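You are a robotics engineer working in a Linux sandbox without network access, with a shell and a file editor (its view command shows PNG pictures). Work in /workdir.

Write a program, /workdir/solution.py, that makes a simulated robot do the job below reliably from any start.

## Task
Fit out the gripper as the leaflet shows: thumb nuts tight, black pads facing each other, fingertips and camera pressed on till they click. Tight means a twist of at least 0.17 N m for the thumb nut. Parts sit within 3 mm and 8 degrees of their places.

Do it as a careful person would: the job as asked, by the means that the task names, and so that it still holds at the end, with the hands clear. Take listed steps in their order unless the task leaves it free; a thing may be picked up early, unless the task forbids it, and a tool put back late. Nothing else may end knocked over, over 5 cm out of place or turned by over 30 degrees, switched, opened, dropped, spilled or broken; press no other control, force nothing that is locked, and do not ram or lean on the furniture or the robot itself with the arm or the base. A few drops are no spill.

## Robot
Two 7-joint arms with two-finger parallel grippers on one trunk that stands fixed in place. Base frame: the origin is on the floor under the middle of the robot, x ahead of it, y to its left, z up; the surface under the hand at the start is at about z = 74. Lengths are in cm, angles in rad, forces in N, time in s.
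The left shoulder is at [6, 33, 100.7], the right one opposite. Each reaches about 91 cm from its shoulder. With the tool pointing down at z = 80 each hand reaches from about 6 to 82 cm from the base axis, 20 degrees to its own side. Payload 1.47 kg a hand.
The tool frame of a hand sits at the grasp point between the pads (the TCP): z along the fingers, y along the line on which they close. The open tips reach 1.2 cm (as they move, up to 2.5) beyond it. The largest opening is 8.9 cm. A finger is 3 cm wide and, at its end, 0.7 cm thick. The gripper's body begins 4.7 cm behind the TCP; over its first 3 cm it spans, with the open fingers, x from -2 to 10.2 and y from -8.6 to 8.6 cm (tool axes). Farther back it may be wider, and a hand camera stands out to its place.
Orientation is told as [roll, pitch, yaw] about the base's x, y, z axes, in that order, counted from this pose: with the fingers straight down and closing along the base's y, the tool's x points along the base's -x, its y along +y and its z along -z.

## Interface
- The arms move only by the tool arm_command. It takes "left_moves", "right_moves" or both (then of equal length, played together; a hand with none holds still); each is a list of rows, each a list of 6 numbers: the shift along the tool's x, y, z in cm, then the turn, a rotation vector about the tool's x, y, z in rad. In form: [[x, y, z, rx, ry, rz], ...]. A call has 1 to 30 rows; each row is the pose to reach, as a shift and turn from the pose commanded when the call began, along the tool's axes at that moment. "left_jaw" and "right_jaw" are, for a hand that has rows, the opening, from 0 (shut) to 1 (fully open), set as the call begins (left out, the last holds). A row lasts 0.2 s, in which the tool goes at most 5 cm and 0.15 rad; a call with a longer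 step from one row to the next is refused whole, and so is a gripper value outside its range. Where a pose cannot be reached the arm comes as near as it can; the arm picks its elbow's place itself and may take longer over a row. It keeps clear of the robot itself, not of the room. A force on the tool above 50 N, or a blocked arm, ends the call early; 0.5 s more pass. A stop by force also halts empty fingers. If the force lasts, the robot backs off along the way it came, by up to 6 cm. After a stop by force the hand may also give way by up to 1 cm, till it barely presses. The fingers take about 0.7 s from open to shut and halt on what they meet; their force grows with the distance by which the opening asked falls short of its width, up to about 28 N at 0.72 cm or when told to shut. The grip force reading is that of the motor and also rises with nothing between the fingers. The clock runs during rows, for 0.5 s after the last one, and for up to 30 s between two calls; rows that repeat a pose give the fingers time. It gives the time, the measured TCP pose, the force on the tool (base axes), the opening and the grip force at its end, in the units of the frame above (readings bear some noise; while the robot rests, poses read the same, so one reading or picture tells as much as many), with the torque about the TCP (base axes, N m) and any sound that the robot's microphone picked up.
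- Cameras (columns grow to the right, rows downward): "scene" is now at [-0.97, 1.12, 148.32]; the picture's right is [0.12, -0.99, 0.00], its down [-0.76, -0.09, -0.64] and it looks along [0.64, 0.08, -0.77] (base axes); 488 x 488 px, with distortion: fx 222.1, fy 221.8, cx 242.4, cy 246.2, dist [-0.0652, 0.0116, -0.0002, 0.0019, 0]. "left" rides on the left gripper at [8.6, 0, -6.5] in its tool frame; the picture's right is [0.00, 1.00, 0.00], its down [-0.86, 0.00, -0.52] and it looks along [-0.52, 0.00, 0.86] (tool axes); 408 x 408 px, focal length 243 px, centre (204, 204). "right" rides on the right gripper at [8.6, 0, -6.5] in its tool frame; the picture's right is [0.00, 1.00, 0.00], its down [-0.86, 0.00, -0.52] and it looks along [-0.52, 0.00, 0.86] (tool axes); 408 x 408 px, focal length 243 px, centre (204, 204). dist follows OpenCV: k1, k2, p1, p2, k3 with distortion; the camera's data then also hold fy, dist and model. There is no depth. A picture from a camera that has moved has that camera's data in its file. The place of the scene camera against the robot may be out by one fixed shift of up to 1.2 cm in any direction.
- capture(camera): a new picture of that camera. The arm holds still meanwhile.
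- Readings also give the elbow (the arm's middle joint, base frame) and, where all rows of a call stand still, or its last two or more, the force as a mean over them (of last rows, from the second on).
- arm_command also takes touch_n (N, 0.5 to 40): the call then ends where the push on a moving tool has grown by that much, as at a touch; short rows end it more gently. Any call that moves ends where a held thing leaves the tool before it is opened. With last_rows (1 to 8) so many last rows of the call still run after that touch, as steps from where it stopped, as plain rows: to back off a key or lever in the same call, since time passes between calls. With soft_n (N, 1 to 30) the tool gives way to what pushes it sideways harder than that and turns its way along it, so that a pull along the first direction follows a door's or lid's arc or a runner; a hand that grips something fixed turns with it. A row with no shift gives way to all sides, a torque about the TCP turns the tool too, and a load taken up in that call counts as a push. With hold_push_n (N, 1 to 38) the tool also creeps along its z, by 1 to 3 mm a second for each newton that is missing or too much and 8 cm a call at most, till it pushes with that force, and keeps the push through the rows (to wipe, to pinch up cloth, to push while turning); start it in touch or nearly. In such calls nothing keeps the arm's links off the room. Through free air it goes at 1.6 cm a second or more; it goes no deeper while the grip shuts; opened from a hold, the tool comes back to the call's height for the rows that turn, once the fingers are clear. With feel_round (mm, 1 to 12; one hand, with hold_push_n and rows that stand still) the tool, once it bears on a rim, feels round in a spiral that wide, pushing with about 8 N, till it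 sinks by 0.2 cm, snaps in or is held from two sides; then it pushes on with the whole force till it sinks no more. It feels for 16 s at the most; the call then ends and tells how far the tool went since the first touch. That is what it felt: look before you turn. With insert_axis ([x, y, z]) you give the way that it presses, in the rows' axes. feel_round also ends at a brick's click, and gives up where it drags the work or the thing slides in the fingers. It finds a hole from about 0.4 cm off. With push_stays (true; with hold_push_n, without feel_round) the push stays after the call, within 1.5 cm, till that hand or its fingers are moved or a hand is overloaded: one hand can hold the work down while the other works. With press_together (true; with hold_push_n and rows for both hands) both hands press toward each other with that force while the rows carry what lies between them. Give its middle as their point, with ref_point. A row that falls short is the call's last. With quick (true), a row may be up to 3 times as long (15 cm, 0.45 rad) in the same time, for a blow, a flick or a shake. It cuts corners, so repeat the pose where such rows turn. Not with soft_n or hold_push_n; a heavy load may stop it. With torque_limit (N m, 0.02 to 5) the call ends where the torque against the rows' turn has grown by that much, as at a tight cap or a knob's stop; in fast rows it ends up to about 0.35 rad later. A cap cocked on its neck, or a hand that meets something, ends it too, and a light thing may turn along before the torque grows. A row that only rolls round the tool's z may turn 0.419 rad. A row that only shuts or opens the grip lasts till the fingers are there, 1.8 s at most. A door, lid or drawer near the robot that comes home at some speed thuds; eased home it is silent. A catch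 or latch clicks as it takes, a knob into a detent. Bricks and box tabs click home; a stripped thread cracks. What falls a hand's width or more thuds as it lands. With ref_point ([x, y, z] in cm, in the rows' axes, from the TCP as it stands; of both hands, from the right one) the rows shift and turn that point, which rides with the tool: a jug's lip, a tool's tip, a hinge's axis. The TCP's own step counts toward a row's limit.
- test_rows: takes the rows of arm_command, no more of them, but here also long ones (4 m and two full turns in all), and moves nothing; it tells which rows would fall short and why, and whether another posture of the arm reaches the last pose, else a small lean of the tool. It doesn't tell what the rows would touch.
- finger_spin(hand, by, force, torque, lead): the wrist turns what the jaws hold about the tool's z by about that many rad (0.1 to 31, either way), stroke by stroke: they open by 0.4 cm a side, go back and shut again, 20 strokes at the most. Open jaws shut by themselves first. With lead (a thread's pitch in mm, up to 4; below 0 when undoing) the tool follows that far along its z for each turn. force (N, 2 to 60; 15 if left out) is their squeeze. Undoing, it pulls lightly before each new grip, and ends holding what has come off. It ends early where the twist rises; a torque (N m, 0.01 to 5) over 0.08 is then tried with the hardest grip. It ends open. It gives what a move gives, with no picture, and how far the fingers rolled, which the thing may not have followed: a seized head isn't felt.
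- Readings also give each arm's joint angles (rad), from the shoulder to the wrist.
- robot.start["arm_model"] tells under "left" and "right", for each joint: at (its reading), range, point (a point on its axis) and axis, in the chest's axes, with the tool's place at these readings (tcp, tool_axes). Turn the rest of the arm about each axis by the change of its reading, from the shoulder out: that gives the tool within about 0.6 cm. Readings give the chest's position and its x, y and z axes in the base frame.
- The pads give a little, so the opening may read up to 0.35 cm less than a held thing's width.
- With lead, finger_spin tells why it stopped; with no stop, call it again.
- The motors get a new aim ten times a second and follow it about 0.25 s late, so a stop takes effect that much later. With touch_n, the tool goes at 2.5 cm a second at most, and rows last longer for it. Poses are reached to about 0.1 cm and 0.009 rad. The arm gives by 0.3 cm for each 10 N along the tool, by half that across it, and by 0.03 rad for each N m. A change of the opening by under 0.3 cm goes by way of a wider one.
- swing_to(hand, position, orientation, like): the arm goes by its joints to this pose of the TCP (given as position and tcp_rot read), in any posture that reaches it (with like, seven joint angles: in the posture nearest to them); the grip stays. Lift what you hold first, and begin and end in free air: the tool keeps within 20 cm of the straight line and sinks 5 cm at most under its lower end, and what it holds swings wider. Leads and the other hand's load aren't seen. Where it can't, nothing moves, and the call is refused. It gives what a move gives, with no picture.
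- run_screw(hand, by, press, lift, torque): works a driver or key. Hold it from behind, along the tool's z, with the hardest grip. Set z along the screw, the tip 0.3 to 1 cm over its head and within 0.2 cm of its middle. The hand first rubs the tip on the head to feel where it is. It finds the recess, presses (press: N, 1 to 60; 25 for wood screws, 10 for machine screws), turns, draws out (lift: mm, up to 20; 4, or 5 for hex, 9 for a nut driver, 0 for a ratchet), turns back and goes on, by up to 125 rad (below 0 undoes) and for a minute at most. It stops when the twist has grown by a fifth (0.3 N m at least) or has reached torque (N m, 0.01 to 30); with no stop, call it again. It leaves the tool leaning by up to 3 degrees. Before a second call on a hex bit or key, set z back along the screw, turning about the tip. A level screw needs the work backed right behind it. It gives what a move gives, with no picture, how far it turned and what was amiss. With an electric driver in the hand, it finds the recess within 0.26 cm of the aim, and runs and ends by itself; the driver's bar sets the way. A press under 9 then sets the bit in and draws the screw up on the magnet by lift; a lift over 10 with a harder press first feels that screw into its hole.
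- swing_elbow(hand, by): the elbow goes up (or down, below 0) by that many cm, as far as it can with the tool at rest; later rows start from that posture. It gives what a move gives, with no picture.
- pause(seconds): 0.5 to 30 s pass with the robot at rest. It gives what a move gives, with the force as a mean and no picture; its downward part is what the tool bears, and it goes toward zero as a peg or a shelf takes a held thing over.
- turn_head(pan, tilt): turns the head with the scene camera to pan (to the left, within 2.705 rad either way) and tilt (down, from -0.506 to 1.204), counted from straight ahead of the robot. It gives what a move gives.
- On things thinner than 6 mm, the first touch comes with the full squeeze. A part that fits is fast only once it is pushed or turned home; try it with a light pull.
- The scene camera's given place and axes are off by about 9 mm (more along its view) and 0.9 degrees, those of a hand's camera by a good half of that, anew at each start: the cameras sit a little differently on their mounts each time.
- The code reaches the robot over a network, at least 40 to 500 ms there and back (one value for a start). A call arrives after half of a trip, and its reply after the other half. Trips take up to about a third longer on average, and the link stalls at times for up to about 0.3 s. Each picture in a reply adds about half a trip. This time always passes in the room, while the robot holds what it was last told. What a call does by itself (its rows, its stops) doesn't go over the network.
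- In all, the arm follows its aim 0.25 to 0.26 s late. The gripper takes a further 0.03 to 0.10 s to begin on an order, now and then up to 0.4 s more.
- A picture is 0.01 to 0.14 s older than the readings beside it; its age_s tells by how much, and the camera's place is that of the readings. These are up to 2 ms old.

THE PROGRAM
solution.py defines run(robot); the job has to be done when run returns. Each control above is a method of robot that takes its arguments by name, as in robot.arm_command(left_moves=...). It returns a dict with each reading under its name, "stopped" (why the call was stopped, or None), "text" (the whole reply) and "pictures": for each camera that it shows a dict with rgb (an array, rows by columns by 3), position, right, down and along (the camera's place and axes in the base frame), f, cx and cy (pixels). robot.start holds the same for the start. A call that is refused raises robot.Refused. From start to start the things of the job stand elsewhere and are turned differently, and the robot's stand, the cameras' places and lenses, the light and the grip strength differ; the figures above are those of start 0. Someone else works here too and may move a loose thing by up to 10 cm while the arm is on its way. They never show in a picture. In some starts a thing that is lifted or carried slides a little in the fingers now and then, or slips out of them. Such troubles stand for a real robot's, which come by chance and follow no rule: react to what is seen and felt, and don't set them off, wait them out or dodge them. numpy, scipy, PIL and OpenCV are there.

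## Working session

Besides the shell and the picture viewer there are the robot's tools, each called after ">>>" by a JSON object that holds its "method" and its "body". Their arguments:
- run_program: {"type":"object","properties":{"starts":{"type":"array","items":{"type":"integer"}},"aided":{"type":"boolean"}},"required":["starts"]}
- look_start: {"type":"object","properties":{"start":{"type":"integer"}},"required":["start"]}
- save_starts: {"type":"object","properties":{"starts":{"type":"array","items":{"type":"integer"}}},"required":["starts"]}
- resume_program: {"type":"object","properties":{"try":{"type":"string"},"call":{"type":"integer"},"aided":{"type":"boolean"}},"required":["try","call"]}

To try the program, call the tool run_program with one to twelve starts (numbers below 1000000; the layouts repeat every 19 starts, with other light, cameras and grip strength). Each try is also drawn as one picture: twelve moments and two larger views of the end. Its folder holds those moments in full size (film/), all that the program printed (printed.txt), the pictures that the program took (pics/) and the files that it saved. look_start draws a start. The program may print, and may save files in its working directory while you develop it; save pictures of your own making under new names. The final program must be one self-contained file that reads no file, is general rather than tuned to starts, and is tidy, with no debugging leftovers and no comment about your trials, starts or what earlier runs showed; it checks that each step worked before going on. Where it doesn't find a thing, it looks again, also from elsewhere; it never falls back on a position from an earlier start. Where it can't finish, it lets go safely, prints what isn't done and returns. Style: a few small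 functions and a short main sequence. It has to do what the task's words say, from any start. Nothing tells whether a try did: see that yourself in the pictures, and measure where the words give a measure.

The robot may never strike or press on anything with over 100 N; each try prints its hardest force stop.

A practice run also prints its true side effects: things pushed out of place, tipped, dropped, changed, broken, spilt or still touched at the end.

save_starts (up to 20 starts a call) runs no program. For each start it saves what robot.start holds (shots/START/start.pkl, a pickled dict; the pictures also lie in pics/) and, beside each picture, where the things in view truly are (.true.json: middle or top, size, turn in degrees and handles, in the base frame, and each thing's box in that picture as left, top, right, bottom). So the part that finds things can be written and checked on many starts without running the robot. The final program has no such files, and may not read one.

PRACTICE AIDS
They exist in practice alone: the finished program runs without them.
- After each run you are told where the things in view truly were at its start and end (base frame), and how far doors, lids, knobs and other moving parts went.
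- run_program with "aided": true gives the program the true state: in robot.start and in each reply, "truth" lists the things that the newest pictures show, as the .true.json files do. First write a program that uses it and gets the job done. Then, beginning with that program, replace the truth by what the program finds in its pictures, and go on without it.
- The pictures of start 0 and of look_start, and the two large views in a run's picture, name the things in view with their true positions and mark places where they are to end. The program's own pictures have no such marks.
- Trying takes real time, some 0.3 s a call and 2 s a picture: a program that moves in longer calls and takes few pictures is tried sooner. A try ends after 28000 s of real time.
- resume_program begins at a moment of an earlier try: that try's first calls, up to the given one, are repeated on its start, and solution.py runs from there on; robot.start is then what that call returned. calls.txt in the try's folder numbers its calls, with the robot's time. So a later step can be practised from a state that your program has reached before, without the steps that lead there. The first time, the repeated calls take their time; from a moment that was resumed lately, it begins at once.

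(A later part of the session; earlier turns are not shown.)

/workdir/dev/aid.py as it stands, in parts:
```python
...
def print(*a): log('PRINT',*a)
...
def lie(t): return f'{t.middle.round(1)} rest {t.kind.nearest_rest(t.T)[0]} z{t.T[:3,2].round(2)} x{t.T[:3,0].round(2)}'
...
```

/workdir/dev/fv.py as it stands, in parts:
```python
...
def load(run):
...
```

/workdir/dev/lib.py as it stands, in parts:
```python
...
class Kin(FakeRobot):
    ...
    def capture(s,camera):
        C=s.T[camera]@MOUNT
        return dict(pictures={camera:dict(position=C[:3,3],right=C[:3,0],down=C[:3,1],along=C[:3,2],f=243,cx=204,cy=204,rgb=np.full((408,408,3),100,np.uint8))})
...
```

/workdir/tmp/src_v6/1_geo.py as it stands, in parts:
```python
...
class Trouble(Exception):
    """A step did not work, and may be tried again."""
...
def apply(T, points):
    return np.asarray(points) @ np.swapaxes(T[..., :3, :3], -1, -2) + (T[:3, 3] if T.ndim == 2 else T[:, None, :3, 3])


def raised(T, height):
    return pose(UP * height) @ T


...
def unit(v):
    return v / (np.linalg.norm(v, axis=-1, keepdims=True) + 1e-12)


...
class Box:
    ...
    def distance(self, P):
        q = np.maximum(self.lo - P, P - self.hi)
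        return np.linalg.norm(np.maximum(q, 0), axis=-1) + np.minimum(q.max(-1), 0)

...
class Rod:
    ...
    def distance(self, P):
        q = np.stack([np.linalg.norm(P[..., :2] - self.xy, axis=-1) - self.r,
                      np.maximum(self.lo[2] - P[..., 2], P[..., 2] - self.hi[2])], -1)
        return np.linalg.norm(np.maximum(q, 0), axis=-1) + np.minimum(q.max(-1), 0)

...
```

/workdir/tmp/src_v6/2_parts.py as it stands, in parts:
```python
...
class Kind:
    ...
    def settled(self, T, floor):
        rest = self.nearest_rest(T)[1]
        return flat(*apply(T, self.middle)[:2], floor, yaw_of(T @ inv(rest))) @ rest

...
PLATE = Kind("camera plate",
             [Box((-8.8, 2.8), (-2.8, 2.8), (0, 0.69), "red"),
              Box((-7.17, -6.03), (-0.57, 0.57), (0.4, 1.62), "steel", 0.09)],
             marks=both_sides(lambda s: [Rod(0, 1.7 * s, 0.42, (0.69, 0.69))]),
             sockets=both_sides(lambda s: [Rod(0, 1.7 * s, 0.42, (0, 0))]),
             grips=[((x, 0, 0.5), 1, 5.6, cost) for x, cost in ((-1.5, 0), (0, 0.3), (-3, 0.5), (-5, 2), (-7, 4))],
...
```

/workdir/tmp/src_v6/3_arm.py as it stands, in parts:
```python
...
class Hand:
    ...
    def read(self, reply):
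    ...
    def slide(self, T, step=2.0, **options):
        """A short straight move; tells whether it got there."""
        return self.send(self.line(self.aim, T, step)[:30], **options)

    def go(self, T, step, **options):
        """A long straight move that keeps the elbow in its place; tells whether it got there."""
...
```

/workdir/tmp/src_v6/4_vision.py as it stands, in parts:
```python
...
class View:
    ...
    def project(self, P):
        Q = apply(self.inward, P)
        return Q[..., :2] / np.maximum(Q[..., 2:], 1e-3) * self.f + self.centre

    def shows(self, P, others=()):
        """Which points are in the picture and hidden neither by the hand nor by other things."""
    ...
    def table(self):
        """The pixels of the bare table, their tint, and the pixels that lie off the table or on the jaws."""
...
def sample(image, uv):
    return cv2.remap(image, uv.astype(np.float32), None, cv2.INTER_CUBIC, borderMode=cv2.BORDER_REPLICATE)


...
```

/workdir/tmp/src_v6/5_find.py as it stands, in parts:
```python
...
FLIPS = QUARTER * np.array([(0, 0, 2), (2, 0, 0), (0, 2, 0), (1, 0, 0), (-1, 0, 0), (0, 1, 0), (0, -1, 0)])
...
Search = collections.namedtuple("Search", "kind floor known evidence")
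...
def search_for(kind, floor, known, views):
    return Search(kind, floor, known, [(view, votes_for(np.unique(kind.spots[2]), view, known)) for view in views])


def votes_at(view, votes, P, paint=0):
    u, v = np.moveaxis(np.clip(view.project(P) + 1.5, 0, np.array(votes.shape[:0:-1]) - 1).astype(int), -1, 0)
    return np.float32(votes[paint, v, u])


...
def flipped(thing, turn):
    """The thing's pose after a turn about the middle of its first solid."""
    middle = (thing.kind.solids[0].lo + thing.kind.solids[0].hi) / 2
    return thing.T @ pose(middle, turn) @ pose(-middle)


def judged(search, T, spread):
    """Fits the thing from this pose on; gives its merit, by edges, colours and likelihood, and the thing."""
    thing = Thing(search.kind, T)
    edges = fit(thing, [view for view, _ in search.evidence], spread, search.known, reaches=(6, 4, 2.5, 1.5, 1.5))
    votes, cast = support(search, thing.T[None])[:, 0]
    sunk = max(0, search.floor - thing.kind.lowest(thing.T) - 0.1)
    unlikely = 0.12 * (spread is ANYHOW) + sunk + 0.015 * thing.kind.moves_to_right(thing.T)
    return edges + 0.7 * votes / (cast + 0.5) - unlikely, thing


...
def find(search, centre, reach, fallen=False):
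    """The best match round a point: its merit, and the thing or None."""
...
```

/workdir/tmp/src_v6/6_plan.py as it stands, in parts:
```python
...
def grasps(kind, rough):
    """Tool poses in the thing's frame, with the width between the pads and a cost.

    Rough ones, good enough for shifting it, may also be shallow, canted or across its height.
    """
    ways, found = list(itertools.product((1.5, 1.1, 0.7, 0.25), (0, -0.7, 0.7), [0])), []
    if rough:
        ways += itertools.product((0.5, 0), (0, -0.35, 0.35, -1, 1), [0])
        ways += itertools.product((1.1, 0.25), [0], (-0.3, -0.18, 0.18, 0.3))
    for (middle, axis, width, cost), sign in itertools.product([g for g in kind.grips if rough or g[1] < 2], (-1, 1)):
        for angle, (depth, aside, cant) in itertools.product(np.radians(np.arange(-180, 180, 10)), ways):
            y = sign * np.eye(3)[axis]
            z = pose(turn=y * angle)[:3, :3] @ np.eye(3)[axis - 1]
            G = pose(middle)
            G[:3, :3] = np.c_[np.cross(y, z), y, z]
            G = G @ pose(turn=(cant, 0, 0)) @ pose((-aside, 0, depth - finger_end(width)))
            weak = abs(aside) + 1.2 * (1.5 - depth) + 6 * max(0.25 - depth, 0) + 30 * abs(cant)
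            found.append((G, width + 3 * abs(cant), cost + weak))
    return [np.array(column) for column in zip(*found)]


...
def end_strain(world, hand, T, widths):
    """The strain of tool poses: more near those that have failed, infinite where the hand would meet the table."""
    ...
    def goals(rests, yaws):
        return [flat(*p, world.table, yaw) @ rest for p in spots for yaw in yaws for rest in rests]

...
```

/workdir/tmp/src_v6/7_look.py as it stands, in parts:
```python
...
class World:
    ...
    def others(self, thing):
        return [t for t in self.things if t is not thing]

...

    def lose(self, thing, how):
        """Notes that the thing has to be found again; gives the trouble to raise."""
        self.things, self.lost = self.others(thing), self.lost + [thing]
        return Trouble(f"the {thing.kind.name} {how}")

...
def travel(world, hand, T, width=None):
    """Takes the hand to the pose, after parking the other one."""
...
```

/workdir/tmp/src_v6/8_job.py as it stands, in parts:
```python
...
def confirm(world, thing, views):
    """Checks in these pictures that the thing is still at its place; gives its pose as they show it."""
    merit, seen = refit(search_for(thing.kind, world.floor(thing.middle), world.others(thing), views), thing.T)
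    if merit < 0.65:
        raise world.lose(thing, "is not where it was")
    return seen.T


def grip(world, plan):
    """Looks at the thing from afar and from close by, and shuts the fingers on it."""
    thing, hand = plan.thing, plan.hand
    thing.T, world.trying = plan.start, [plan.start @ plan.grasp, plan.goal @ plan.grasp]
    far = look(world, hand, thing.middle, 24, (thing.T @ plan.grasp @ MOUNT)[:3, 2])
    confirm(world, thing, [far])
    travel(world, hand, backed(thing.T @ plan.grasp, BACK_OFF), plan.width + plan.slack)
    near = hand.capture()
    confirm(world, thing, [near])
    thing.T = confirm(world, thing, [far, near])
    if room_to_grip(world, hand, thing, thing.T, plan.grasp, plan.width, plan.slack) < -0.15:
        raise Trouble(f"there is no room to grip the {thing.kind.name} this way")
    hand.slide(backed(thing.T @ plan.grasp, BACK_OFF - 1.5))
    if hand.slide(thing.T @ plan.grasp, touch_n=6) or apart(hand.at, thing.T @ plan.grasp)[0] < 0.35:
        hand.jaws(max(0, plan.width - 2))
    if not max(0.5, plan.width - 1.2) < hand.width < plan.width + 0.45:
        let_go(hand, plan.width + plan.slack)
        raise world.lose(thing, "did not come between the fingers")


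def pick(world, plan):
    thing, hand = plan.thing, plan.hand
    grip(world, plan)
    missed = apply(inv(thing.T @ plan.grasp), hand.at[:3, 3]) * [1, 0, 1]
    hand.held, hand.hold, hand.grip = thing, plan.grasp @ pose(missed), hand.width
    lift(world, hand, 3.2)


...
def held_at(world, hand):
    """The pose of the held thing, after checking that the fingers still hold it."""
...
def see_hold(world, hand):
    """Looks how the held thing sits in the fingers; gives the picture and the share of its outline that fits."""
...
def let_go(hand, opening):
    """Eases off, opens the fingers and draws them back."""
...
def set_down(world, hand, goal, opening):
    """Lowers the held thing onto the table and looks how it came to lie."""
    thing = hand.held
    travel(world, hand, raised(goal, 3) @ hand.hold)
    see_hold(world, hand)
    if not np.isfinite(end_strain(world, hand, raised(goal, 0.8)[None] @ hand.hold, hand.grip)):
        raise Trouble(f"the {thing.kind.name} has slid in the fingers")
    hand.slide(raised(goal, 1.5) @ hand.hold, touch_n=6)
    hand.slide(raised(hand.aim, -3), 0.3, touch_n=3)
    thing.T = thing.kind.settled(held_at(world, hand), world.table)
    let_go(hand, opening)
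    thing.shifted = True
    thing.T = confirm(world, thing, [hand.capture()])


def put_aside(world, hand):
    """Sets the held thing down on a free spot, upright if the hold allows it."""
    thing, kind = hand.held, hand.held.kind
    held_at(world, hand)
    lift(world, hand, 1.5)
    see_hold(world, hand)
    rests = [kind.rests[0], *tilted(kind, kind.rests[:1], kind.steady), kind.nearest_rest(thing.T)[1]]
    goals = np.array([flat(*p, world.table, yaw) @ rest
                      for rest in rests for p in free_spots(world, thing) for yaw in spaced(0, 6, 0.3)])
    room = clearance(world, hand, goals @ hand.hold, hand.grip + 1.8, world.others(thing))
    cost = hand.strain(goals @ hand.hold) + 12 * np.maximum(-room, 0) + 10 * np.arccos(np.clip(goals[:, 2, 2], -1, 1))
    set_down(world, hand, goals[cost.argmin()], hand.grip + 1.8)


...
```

View /workdir/tmp/a.png

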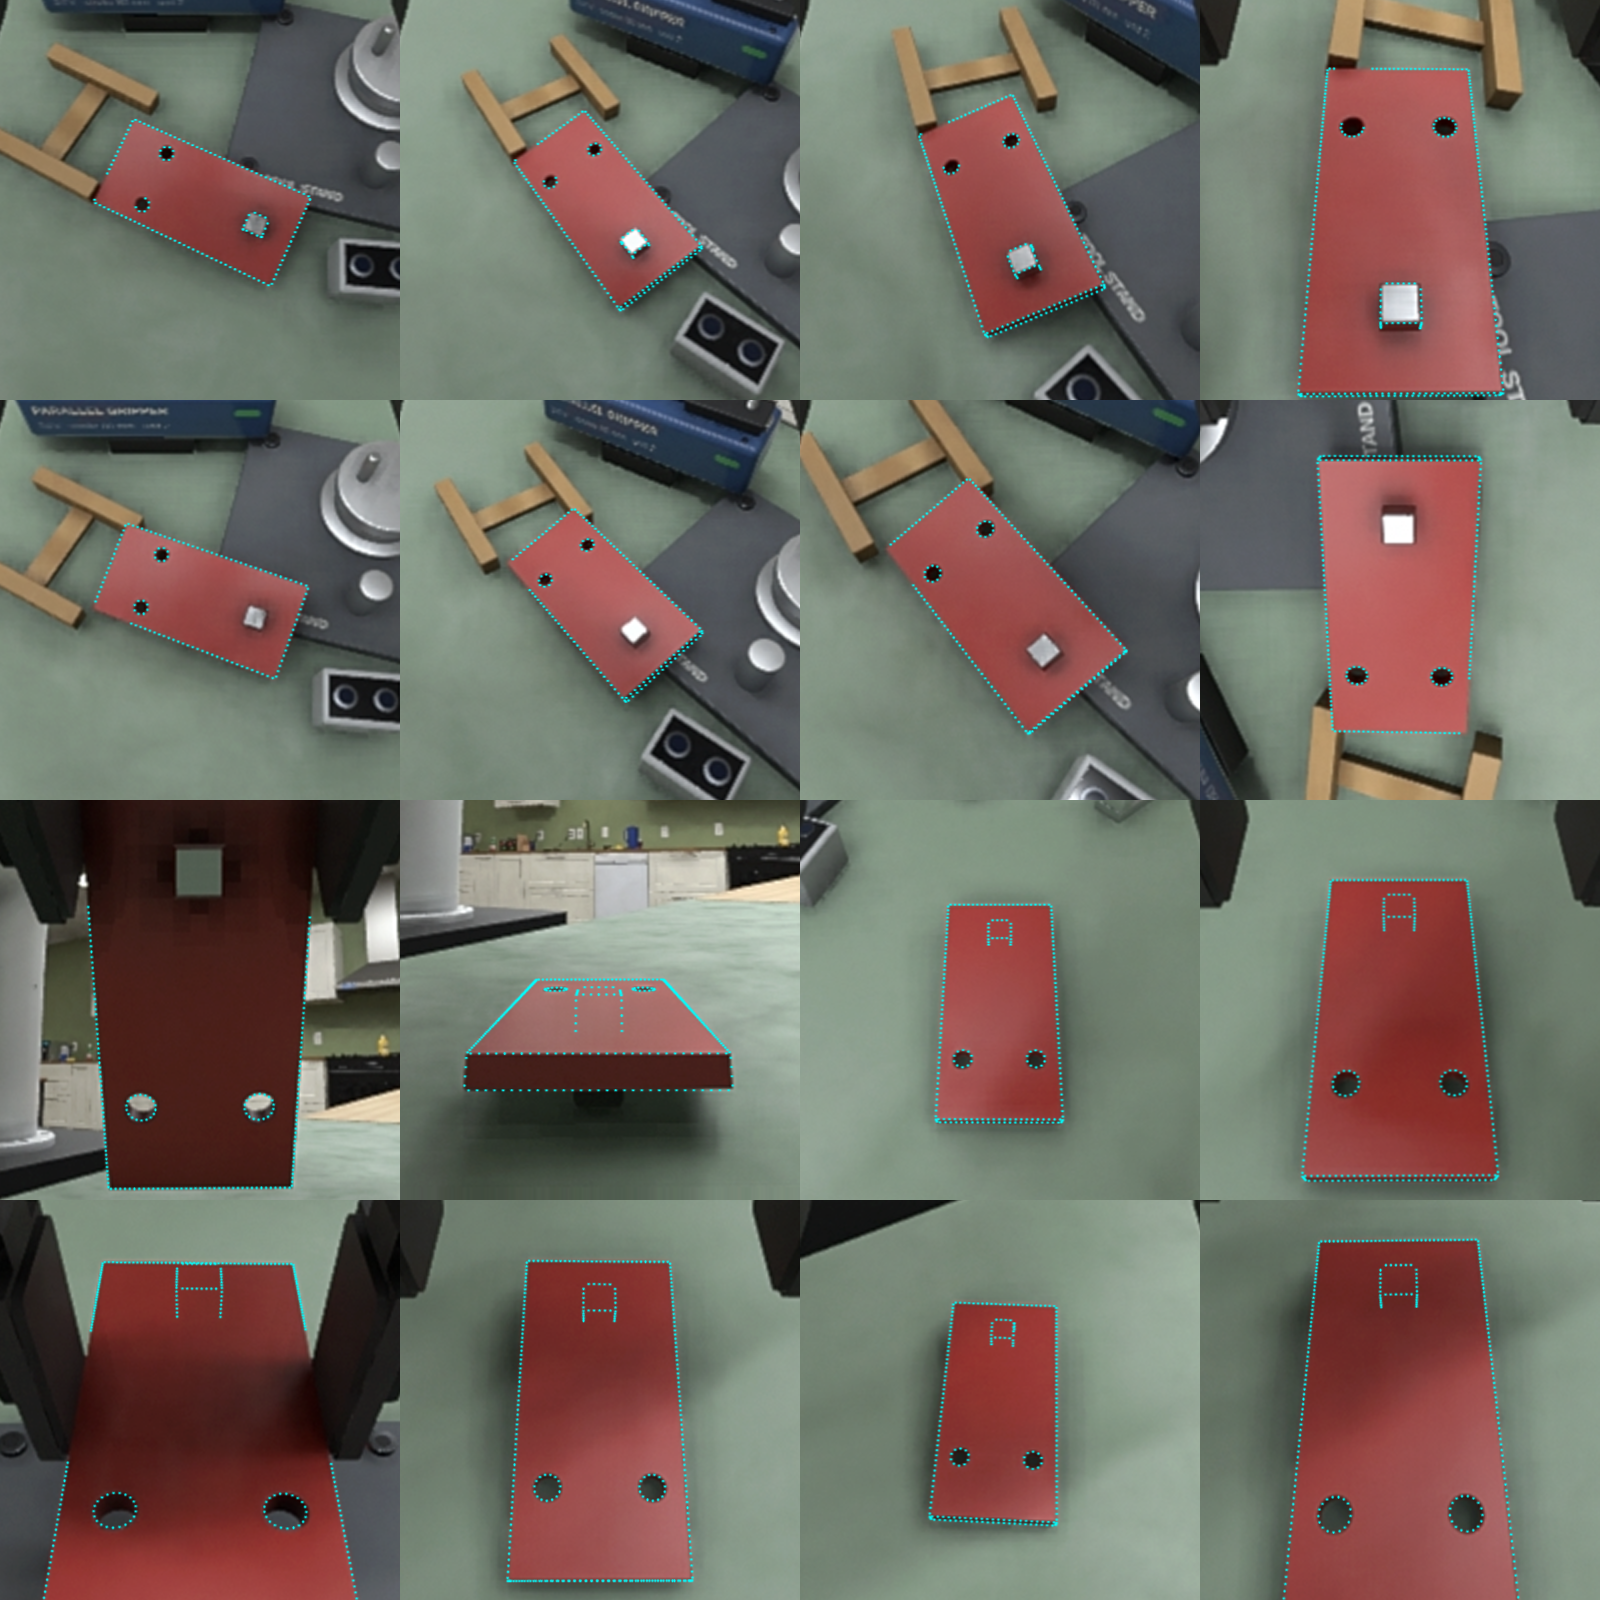

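```bash
cd /workdir; python3 - <<'E'
import re
def sub(f,a,b):
    s=open(f).read(); assert s.count(a)==1,(f,a,s.count(a)); open(f,'w').write(s.replace(a,b))
sub('src/6_plan.py',"""            found.append((G, width + 3 * abs(cant), cost + weak))
""","""            if depth > 0.35 or kind.distance(middle - (0.35 - depth) * z) < 0:
                found.append((G, width + 3 * abs(cant), cost + weak))
""")
sub('src/5_find.py','''def judged(search, T, spread):''','''def wrong_face(search, T):
    """How much the pictures speak against this face of the plate being up: only one has a boss, which is not red."""
    up = np.sign(T[2, 2])
    top = apply(T, (-6.6, 0, 0.35 + 1.27 * up))
    steep = np.array([max(0, 2 * up * T[:3, 2] @ unit(view.eye - top) - 1) for view, _ in search.evidence])
    red = [votes_at(view, votes, top) for view, votes in search.evidence]
    return max(0, up * steep @ red / (steep.sum() + 0.2))


def judged(search, T, spread):''')
sub('src/5_find.py','''    return edges + 0.7 * votes / (cast + 0.5) - unlikely, thing''','''    if thing.kind is PLATE:
        unlikely += 0.8 * wrong_face(search, thing.T)
    return edges + 0.7 * votes / (cast + 0.5) - unlikely, thing''')
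sub('src/7_look.py','''    def lose(self, thing, how):
        """Notes that the thing has to be found again; gives the trouble to raise."""
        self.things, self.lost = self.others(thing), self.lost + [thing]
        return''','''    def forget(self, thing):
        """Notes that the thing has to be found again."""
        self.things, self.lost = self.others(thing), self.lost + [thing]

    def lose(self, thing, how):
        """Forgets where the thing is; gives the trouble to raise."""
        self.forget(thing)
        return''')
sub('src/8_job.py','''    """Lowers the held thing onto the table and looks how it came to lie."""
    thing = hand.held
    travel(world, hand, raised(goal, 3) @ hand.hold)
    see_hold(world, hand)
    if not np.isfinite(end_strain(world, hand, raised(goal, 0.8)[None] @ hand.hold, hand.grip)):
        raise Trouble(f"the {thing.kind.name} has slid in the fingers")
    hand.slide(raised(goal, 1.5) @ hand.hold, touch_n=6)
    hand.slide(raised(hand.aim, -3), 0.3, touch_n=3)
    thing.T = thing.kind.settled(held_at(world, hand), world.table)
    let_go(hand, opening)
    thing.shifted = True
    thing.T = confirm(world, thing, [hand.capture()])
''','''    """Lowers the held thing from just above the goal until it touches the table, and lets go."""
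    thing = hand.held
    if hand.slide(raised(goal, 1.5) @ hand.hold, touch_n=6):
        hand.slide(raised(hand.aim, -3), 0.3, touch_n=3)
    thing.T, thing.shifted = thing.kind.settled(held_at(world, hand), world.table), True
    let_go(hand, opening)
''')
sub('src/8_job.py','''    set_down(world, hand, goals[cost.argmin()], hand.grip + 1.8)
''','''    travel(world, hand, raised(goals[cost.argmin()], 3) @ hand.hold)
    set_down(world, hand, goals[cost.argmin()], hand.grip + 1.8)
    world.forget(thing)
''')
sub('src/8_job.py','''    pick(world, plan)
    set_down(world, plan.hand, plan.goal, plan.width + plan.slack)
''','''    thing, hand = plan.thing, plan.hand
    pick(world, plan)
    travel(world, hand, raised(plan.goal, 3) @ hand.hold)
    see_hold(world, hand)
    if not np.isfinite(end_strain(world, hand, raised(plan.goal, 0.8)[None] @ hand.hold, hand.grip)):
        raise Trouble(f"the {thing.kind.name} has slid in the fingers")
    set_down(world, hand, plan.goal, plan.width + plan.slack)
    thing.T = confirm(world, thing, [hand.capture()])
''')
E
cat dev/res.py; cat dev/lib.py | head -12; cat > dev/t24.py <<'E'
# wrong_face on logged plate fits
from fv import *
for run in sys.argv[1:]:
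    F,V,view,get=load(run)
    for k,f in enumerate(F):
        if f['kind']=='camera plate' and f['tag'] in('find','refit'):
            t,vs,o=get(k)
            if not vs: continue
            s=search_for(PLATE,74.,o,vs)
            print(run,k,f['tag'],len(vs),'up %.2f'%t.T[2,2],'wrong %.2f'%wrong_face(s,t.T),'flipped %.2f'%wrong_face(s,flipped(t,FLIPS[1])),'yawed %.2f'%wrong_face(s,flipped(t,FLIPS[0])))
E
cd dev; python3 t24.py 030_start87 030_start86 030_start88 030_start89 026_start80 026_start81 026_start82 026_start83 026_start84 026_start85
```

```text
ST=__STATE__
def run(robot):
    world=restore(Spy(robot,ST),ST)
    try:
        if len(world.fitted)==1: persist(world,clear_the_way)
        for kind, support, seat in STEPS[len(world.fitted)-1:][:__N__]: persist(world, fit_part, kind, world.fitted[support], seat); persist(world,secure_clips)
    except (Trouble,Stuck) as t: print('Stopped',t)
    finally: save_all()
    finish(world)
# offline: load the sources, fake hands and views from saved pictures
import glob,json,pickle,sys,time,os
for f in sorted(glob.glob('/workdir/src/[0-9]*.py')): exec(compile(open(f).read(),f,'exec'),globals())
np.set_printoptions(suppress=True,precision=3,linewidth=200)
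class FakeRobot:
    def __init__(s,start=0): s.start=pickle.load(open(f'/workdir/shots/{start}/start.pkl','rb'))
def load_view(hand,f,width=8.87):
    j=json.load(open(f[:-4]+'.json')); j['rgb']=cv2.imread(f)[...,::-1].copy(); hand.width=width
    v=View(hand,j); v.file=f; v.rgb=j["rgb"].astype(np.float16)/255; return v
def draw(v,things,z=2,crop=None,others=(),at=None,gamma=1):
    im=cv2.resize((np.float32(v.rgb)**gamma*255).astype(np.uint8),None,fx=z,fy=z,interpolation=cv2.INTER_CUBIC); alluv=[]
    for t in things:
030_start87 5 find 15 up 0.98 wrong 0.00 flipped 0.26 yawed 0.53
030_start87 19 refit 1 up 0.98 wrong 0.00 flipped 0.20 yawed 0.68
030_start87 20 refit 1 up 0.98 wrong 0.00 flipped 0.21 yawed 0.72
030_start87 21 refit 2 up 0.98 wrong 0.00 flipped 0.22 yawed 0.82
030_start87 22 find 3 up 0.97 wrong 0.00 flipped 0.01 yawed 0.90
030_start87 23 find 6 up 0.97 wrong 0.00 flipped 0.06 yawed 0.93
030_start87 24 refit 1 up 0.97 wrong 0.00 flipped 0.35 yawed 0.73
030_start87 25 refit 1 up 0.97 wrong 0.00 flipped 0.48 yawed 0.72
030_start87 26 refit 2 up 0.97 wrong 0.00 flipped 0.46 yawed 0.83
030_start87 27 find 3 up 0.97 wrong 0.00 flipped 0.21 yawed 0.89
030_start87 28 find 6 up 0.97 wrong 0.00 flipped 0.13 yawed 0.92
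030_start87 29 refit 1 up 0.97 wrong 0.36 flipped 0.00 yawed 0.79
030_start87 30 refit 1 up 0.97 wrong 0.30 flipped 0.00 yawed 0.77
030_start87 31 refit 2 up 0.97 wrong 0.38 flipped 0.00 yawed 0.86
030_start87 32 find 3 up 0.94 wrong 0.00 flipped 0.03 yawed 0.90
030_start87 33 find 6 up 0.94 wrong 0.06 flipped 0.00 yawed 0.93
030_start87 34 refit 1 up 0.94 wrong 0.00 flipped 0.13 yawed 0.75
030_start87 35 refit 1 up 0.94 wrong 0.00 flipped 0.20 yawed 0.62
030_start87 36 refit 2 up 0.94 wrong 0.00 flipped 0.22 yawed 0.81
030_start87 37 find 3 up 0.97 wrong 0.00 flipped 0.23 yawed 0.89
030_start87 38 find 6 up -0.97 wrong 0.24 flipped 0.00 yawed 0.00
030_start87 39 refit 1 up -0.97 wrong 0.21 flipped 0.00 yawed 0.00
030_start87 40 refit 1 up -0.97 wrong 0.20 flipped 0.00 yawed 0.00
030_start87 41 refit 2 up -0.97 wrong 0.23 flipped 0.00 yawed 0.00
030_start87 43 refit 1 up 1.00 wrong 0.00 flipped 0.00 yawed 0.00
030_start87 44 refit 1 up 1.00 wrong 0.75 flipped 0.00 yawed 0.80
030_start87 45 refit 1 up 1.00 wrong 0.68 flipped 0.00 yawed 0.65
030_start87 46 refit 2 up 1.00 wrong 0.83 flipped 0.00 yawed 0.80
030_start87 55 refit 1 up 1.00 wrong 0.70 flipped 0.00 yawed 0.81
030_start87 56 refit 1 up 1.00 wrong 0.72 flipped 0.00 yawed 0.79
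030_start87 57 refit 1 up 1.00 wrong 0.70 flipped 0.00 yawed 0.80
030_start87 58 refit 2 up 1.00 wrong 0.80 flipped 0.00 yawed 0.87
030_start86 5 find 15 up 0.98 wrong 0.00 flipped 0.37 yawed 0.27
030_start86 14 refit 1 up 0.98 wrong 0.00 flipped 0.06 yawed 0.78
030_start86 15 refit 1 up 0.98 wrong 0.35 flipped 0.00 yawed 0.77
030_start86 16 refit 2 up 0.98 wrong 0.14 flipped 0.00 yawed 0.86
030_start88 5 find 15 up 1.00 wrong 0.00 flipped 0.40 yawed 0.70
030_start88 14 refit 1 up 1.00 wrong 0.21 flipped 0.00 yawed 0.78
030_start88 15 refit 1 up 1.00 wrong 0.11 flipped 0.00 yawed 0.75
030_start88 16 refit 2 up 1.00 wrong 0.20 flipped 0.00 yawed 0.85
030_start89 5 find 15 up 1.00 wrong 0.00 flipped 0.08 yawed 0.52
030_start89 15 refit 1 up 1.00 wrong 0.00 flipped 0.63 yawed 0.78
030_start89 16 refit 1 up 1.00 wrong 0.00 flipped 0.31 yawed 0.78
030_start89 17 refit 2 up 1.00 wrong 0.00 flipped 0.57 yawed 0.87
026_start80 6 find 18 up 1.00 wrong 0.00 flipped 0.21 yawed 0.83
026_start80 21 refit 1 up 1.00 wrong 0.00 flipped 0.50 yawed 0.79
026_start80 22 refit 1 up 1.00 wrong 0.00 flipped 0.57 yawed 0.78
026_start80 23 refit 2 up 1.00 wrong 0.00 flipped 0.62 yawed 0.87
026_start81 5 find 15 up 1.00 wrong 0.00 flipped 0.10 yawed 0.26
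026_start81 19 refit 1 up 1.00 wrong 0.30 flipped 0.00 yawed 0.72
026_start81 20 refit 1 up 1.00 wrong 0.00 flipped 0.31 yawed 0.69
026_start81 21 refit 2 up 1.00 wrong 0.00 flipped 0.02 yawed 0.81
026_start82 5 find 15 up 0.99 wrong 0.00 flipped 0.10 yawed 0.25
026_start82 20 refit 1 up 0.99 wrong 0.00 flipped 0.17 yawed 0.76
026_start82 21 refit 1 up 0.99 wrong 0.08 flipped 0.00 yawed 0.78
026_start82 22 refit 2 up 0.99 wrong 0.00 flipped 0.07 yawed 0.85
026_start83 5 find 15 up 0.98 wrong 0.00 flipped 0.01 yawed 0.71
026_start83 22 refit 1 up 0.98 wrong 0.00 flipped 0.18 yawed 0.73
026_start83 23 refit 1 up 0.98 wrong 0.00 flipped 0.16 yawed 0.76
026_start83 24 refit 2 up 0.98 wrong 0.00 flipped 0.20 yawed 0.83
026_start84 6 find 18 up 0.99 wrong 0.00 flipped 0.20 yawed 0.26
026_start84 15 refit 1 up 0.99 wrong 0.00 flipped 0.43 yawed 0.75
026_start84 16 refit 1 up 0.99 wrong 0.00 flipped 0.18 yawed 0.81
026_start84 17 refit 2 up 0.99 wrong 0.00 flipped 0.33 yawed 0.87
026_start85 6 find 18 up 1.00 wrong 0.01 flipped 0.00 yawed 0.58
026_start85 21 refit 1 up 1.00 wrong 0.10 flipped 0.00 yawed 0.78
026_start85 22 refit 1 up 1.00 wrong 0.07 flipped 0.00 yawed 0.78
026_start85 23 refit 2 up 1.00 wrong 0.10 flipped 0.00 yawed 0.87
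026_start85 24 find 3 up 0.99 wrong 0.00 flipped 0.18 yawed 0.89
026_start85 25 find 6 up 1.00 wrong 0.00 flipped 0.22 yawed 0.92
026_start85 26 refit 1 up 0.99 wrong 0.00 flipped 0.06 yawed 0.78
026_start85 27 refit 1 up 1.00 wrong 0.03 flipped 0.00 yawed 0.80
026_start85 28 refit 2 up 0.99 wrong 0.00 flipped 0.01 yawed 0.87
```

```bash
cd /workdir; cat > dev/t24.py <<'E'
from fv import *
for run in sys.argv[1:]:
    F,V,view,get=load(run)
    for k,f in enumerate(F):
        if f['kind']=='camera plate' and f['tag'] in('find','refit') and len(f['views'])!=2:
            t,vs,o=get(k); T=t.T; up=np.sign(T[2,2]); out=[]
            for v in vs:
                top=apply(T,(-6.6,0,.35+1.27*up)); ref=apply(T,(-4,0,.35+.35*up)); st=2*up*T[:3,2]@unit(v.eye-top)-1
                if st>0.2 and v.shows(top[None],o)[0]:
                    r=sample(np.float32(v.tint),v.project(np.array([[top,ref]])))[0,:,0]-v.table[1][0]; out.append('%.2f/%.2f(%.0f)'%(*r,np.linalg.norm(v.eye-top)))
            print(run,k,' '.join(out))
E
cd dev; python3 t24.py 030_start87 030_start86 030_start88 030_start89 026_start80 026_start81 026_start82 026_start83 026_start85
```

```text
030_start87 5 0.10/0.80(36) 0.11/1.01(28) 0.10/0.79(42) 0.10/0.64(21) 0.10/0.67(24) 0.11/1.02(28) 0.11/0.71(32) 0.11/0.85(29) 0.10/0.71(21) 0.13/1.06(23) 0.13/1.08(23)
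030_start87 19 0.12/0.99(21)
030_start87 20 0.10/0.98(14)
030_start87 22 0.12/1.05(29) 0.10/0.91(29) 0.10/0.73(29)
030_start87 23 0.12/1.05(29) 0.10/0.91(29) 0.10/0.73(29) 0.13/1.04(30) 0.10/0.81(27) 0.10/0.68(26)
030_start87 24 0.09/0.75(21)
030_start87 25 0.09/0.76(14)
030_start87 27 0.13/1.04(32) 0.09/0.80(29) 0.10/0.68(28)
030_start87 28 0.13/1.04(32) 0.09/0.80(29) 0.10/0.68(28) 0.14/1.03(30) 0.10/0.81(27) 0.12/0.67(26)
030_start87 29 0.12/1.04(25)
030_start87 30 0.11/1.09(19)
030_start87 32 0.13/1.08(32) 0.10/0.83(29) 0.09/0.76(29)
030_start87 33 0.13/1.08(32) 0.10/0.83(29) 0.09/0.76(29) 0.14/1.07(30) 0.11/0.93(27) 0.10/0.80(26)
030_start87 34 0.10/0.81(22)
030_start87 35 0.09/0.75(16)
030_start87 37 0.13/0.96(31) 0.10/0.78(29) 0.10/0.68(28)
030_start87 38 0.13/0.96(31) 0.10/0.78(29) 0.10/0.68(28) 0.12/0.99(30) 0.09/0.78(27) 0.10/0.67(26)
030_start87 39 0.09/0.79(21)
030_start87 40 0.11/0.73(16)
030_start87 43 
030_start87 44 0.96/0.83(25)
030_start87 45 1.01/0.96(18)
030_start87 55 1.02/0.89(18)
030_start87 56 1.02/1.04(25)
030_start87 57 0.98/0.88(15)
030_start86 5 0.07/0.69(31) 0.09/0.75(35) 0.10/0.81(39)
030_start86 14 0.12/1.02(25)
030_start86 15 0.12/0.96(19)
030_start88 5 0.14/1.09(39) 0.09/0.79(28) 0.15/1.10(46) 0.10/1.03(22) 0.07/0.64(25)
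030_start88 14 0.12/0.97(26)
030_start88 15 0.11/0.96(20)
030_start89 5 0.09/0.85(34) 0.14/1.01(48) 0.11/0.89(36) 0.11/0.85(37)
030_start89 15 -0.03/0.67(25)
030_start89 16 0.09/0.69(19)
026_start80 6 0.14/1.05(40) 0.06/0.70(30) 0.08/0.75(35) 0.11/0.88(55) 0.11/0.86(55)
026_start80 21 0.08/0.69(25)
026_start80 22 0.05/0.66(19)
026_start81 5 0.09/0.82(34) 0.10/0.93(39) 0.09/0.69(21) 0.09/0.93(33) 0.10/0.93(31) 0.10/0.63(19) 0.11/0.98(28) 0.11/1.05(28)
026_start81 19 0.12/0.98(23)
026_start81 20 0.09/0.94(15)
026_start82 5 0.09/0.83(31) 0.12/1.01(37)
026_start82 20 0.10/0.85(26)
026_start82 21 0.11/0.86(19)
026_start83 5 0.11/1.04(32) 0.11/1.03(39) 0.14/1.02(45) 0.02/0.67(32) 0.12/1.03(25)
026_start83 22 0.02/0.61(25)
026_start83 23 0.02/0.57(19)
026_start85 6 0.16/1.09(42) 0.10/0.75(29) 0.12/0.92(51)
026_start85 21 0.10/0.89(25)
026_start85 22 0.11/0.91(20)
026_start85 24 0.09/0.78(28) 0.10/0.89(28) 0.10/0.98(29)
026_start85 25 0.09/0.78(28) 0.10/0.89(28) 0.10/0.98(29) 0.08/0.72(27) 0.10/0.82(27) 0.11/1.02(28)
026_start85 26 0.10/0.84(25)
026_start85 27 0.10/0.87(16)
```

```bash
cd /workdir; python3 - <<'E'
s=open('src/5_find.py').read()
a=s.index('def wrong_face'); b=s.index('def judged')
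s=s[:a]+'''def wrong_face(search, T):
    """Whether the pictures speak against this face of the plate being up: one is red all over, one has the boss."""
    up, against = np.sign(T[2, 2]), 0
    top = apply(T, [(-6.6, 0, 0.35 + 1.27 * up)])
    for view, _ in search.evidence:
        if up * T[:3, 2] @ unit(view.eye - top[0]) > 0.6 and view.shows(top, search.known)[0]:
            u, v = view.project(top[0]).round().astype(int)
            against += up * np.sign(view.tint[v, u, 0] - view.table[1][0] - 0.38)
    return against > 0


'''+s[b:]
s=s.replace('''    if thing.kind is PLATE:
        unlikely += 0.8 * wrong_face(search, thing.T)
''','''    if thing.kind is PLATE and wrong_face(search, thing.T):
        unlikely += 0.7
''')
open('src/5_find.py','w').write(s)
E
cat > dev/t24.py <<'E'
from fv import *
for run in sys.argv[1:]:
    F,V,view,get=load(run); out=[]
    for k,f in enumerate(F):
        if f['kind']=='camera plate' and f['tag'] in('find','refit'):
            t,vs,o=get(k)
            s=Search(PLATE,74.,o,[(v,0) for v in vs])
            out.append('%d:%d%d%d'%(k,wrong_face(s,t.T),wrong_face(s,flipped(t,FLIPS[1])),wrong_face(s,flipped(t,FLIPS[0]))))
    print(run,*out)
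F,V,view,get=load('030_start87')
for k in (23,38,58):
    t,vs,o=get(k); t0=time.time()
    m,x=find(search_for(PLATE,74.,o,vs),t.middle,5,True); print(k,m,x.middle,x.T[:3,2],time.time()-t0)
E
cd dev; python3 t24.py 030_start87 030_start86 030_start88 030_start89 026_start80 026_start81 026_start82 026_start83 026_start85; cd ..; python3 dev/build.py res.py runs/030_start87/state_129.pkl 1
```

```text
030_start87 5:011 19:011 20:011 21:011 22:011 23:011 24:011 25:011 26:011 27:011 28:011 29:011 30:011 31:011 32:011 33:011 34:011 35:011 36:011 37:011 38:100 39:100 40:100 41:100 43:000 44:101 45:101 46:101 55:101 56:101 57:101 58:101
030_start86 5:011 14:011 15:011 16:011
030_start88 5:011 14:011 15:011 16:011
030_start89 5:011 15:011 16:011 17:011
026_start80 6:011 21:011 22:011 23:011
026_start81 5:011 19:011 20:011 21:011
026_start82 5:011 20:011 21:011 22:011
026_start83 5:011 22:011 23:011 24:011
026_start85 6:011 21:011 22:011 23:011 24:011 25:011 26:011 27:011 28:011
23 1.4175482202840493 [55.899 21.296 75.501] [-0.246  0.042  0.968] 2.5000152587890625
38 1.3882515817571948 [57.703 20.931 75.94 ] [-0.243  0.082  0.967] 2.54706072807312
58 1.5002055036295523 [37.987 11.958 74.474] [-0.088  0.058 -0.994] 0.5459659099578857
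call 129
```

>>> {"method": "resume_program", "body": {"try": "030_start87", "call": 129}}

```text
start 87: the program ran to its end; ended at 673 s after 233 calls; force stops 1, the hardest at 50 N; side effects: none; picture: runs/031_start87/film.png
truly, at the start (base frame, cm): camera plate middle [55.0, 21.6, 75.9], turned 60.0 degrees; gripper body middle [70.3, 27.5, 78.1], turned -75.0 degrees; gripper finger middle [65.6, -22.8, 77.6], turned 22.0 degrees; gripper finger middle [39.9, -6.5, 77.6], turned -108.0 degrees; thumb nut middle [50.0, -10.4, 74.7], turned 122.0 degrees; fingertip middle [74.2, -24.2, 75.4], turned 116.0 degrees; thumb nut middle [50.3, -1.8, 74.7], turned 73.0 degrees; fingertip middle [73.8, 14.5, 75.4], turned -47.0 degrees; wrist camera middle [54.2, 10.9, 75.4], turned -80.0 degrees; plate rest middle [58.8, 28.5, 74.7], turned -90.0 degrees
truly, at the end (base frame, cm): camera plate middle [63.8, 11.5, 78.8], turned -90.0 degrees; gripper body middle [70.3, 27.5, 78.1], turned -75.0 degrees; gripper finger middle [65.6, -22.8, 77.6], turned 22.0 degrees; gripper finger middle [39.9, -6.5, 77.6], turned -108.0 degrees; thumb nut middle [50.0, -10.4, 74.7], turned 122.0 degrees; fingertip middle [74.2, -24.2, 75.4], turned 116.0 degrees; thumb nut middle [50.3, -1.8, 74.7], turned 73.0 degrees; fingertip middle [44.0, -20.1, 75.4], turned -70.0 degrees; wrist camera middle [54.2, 10.9, 75.4], turned -80.0 degrees; plate rest middle [59.3, 30.6, 74.7], turned -104.0 degrees
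```

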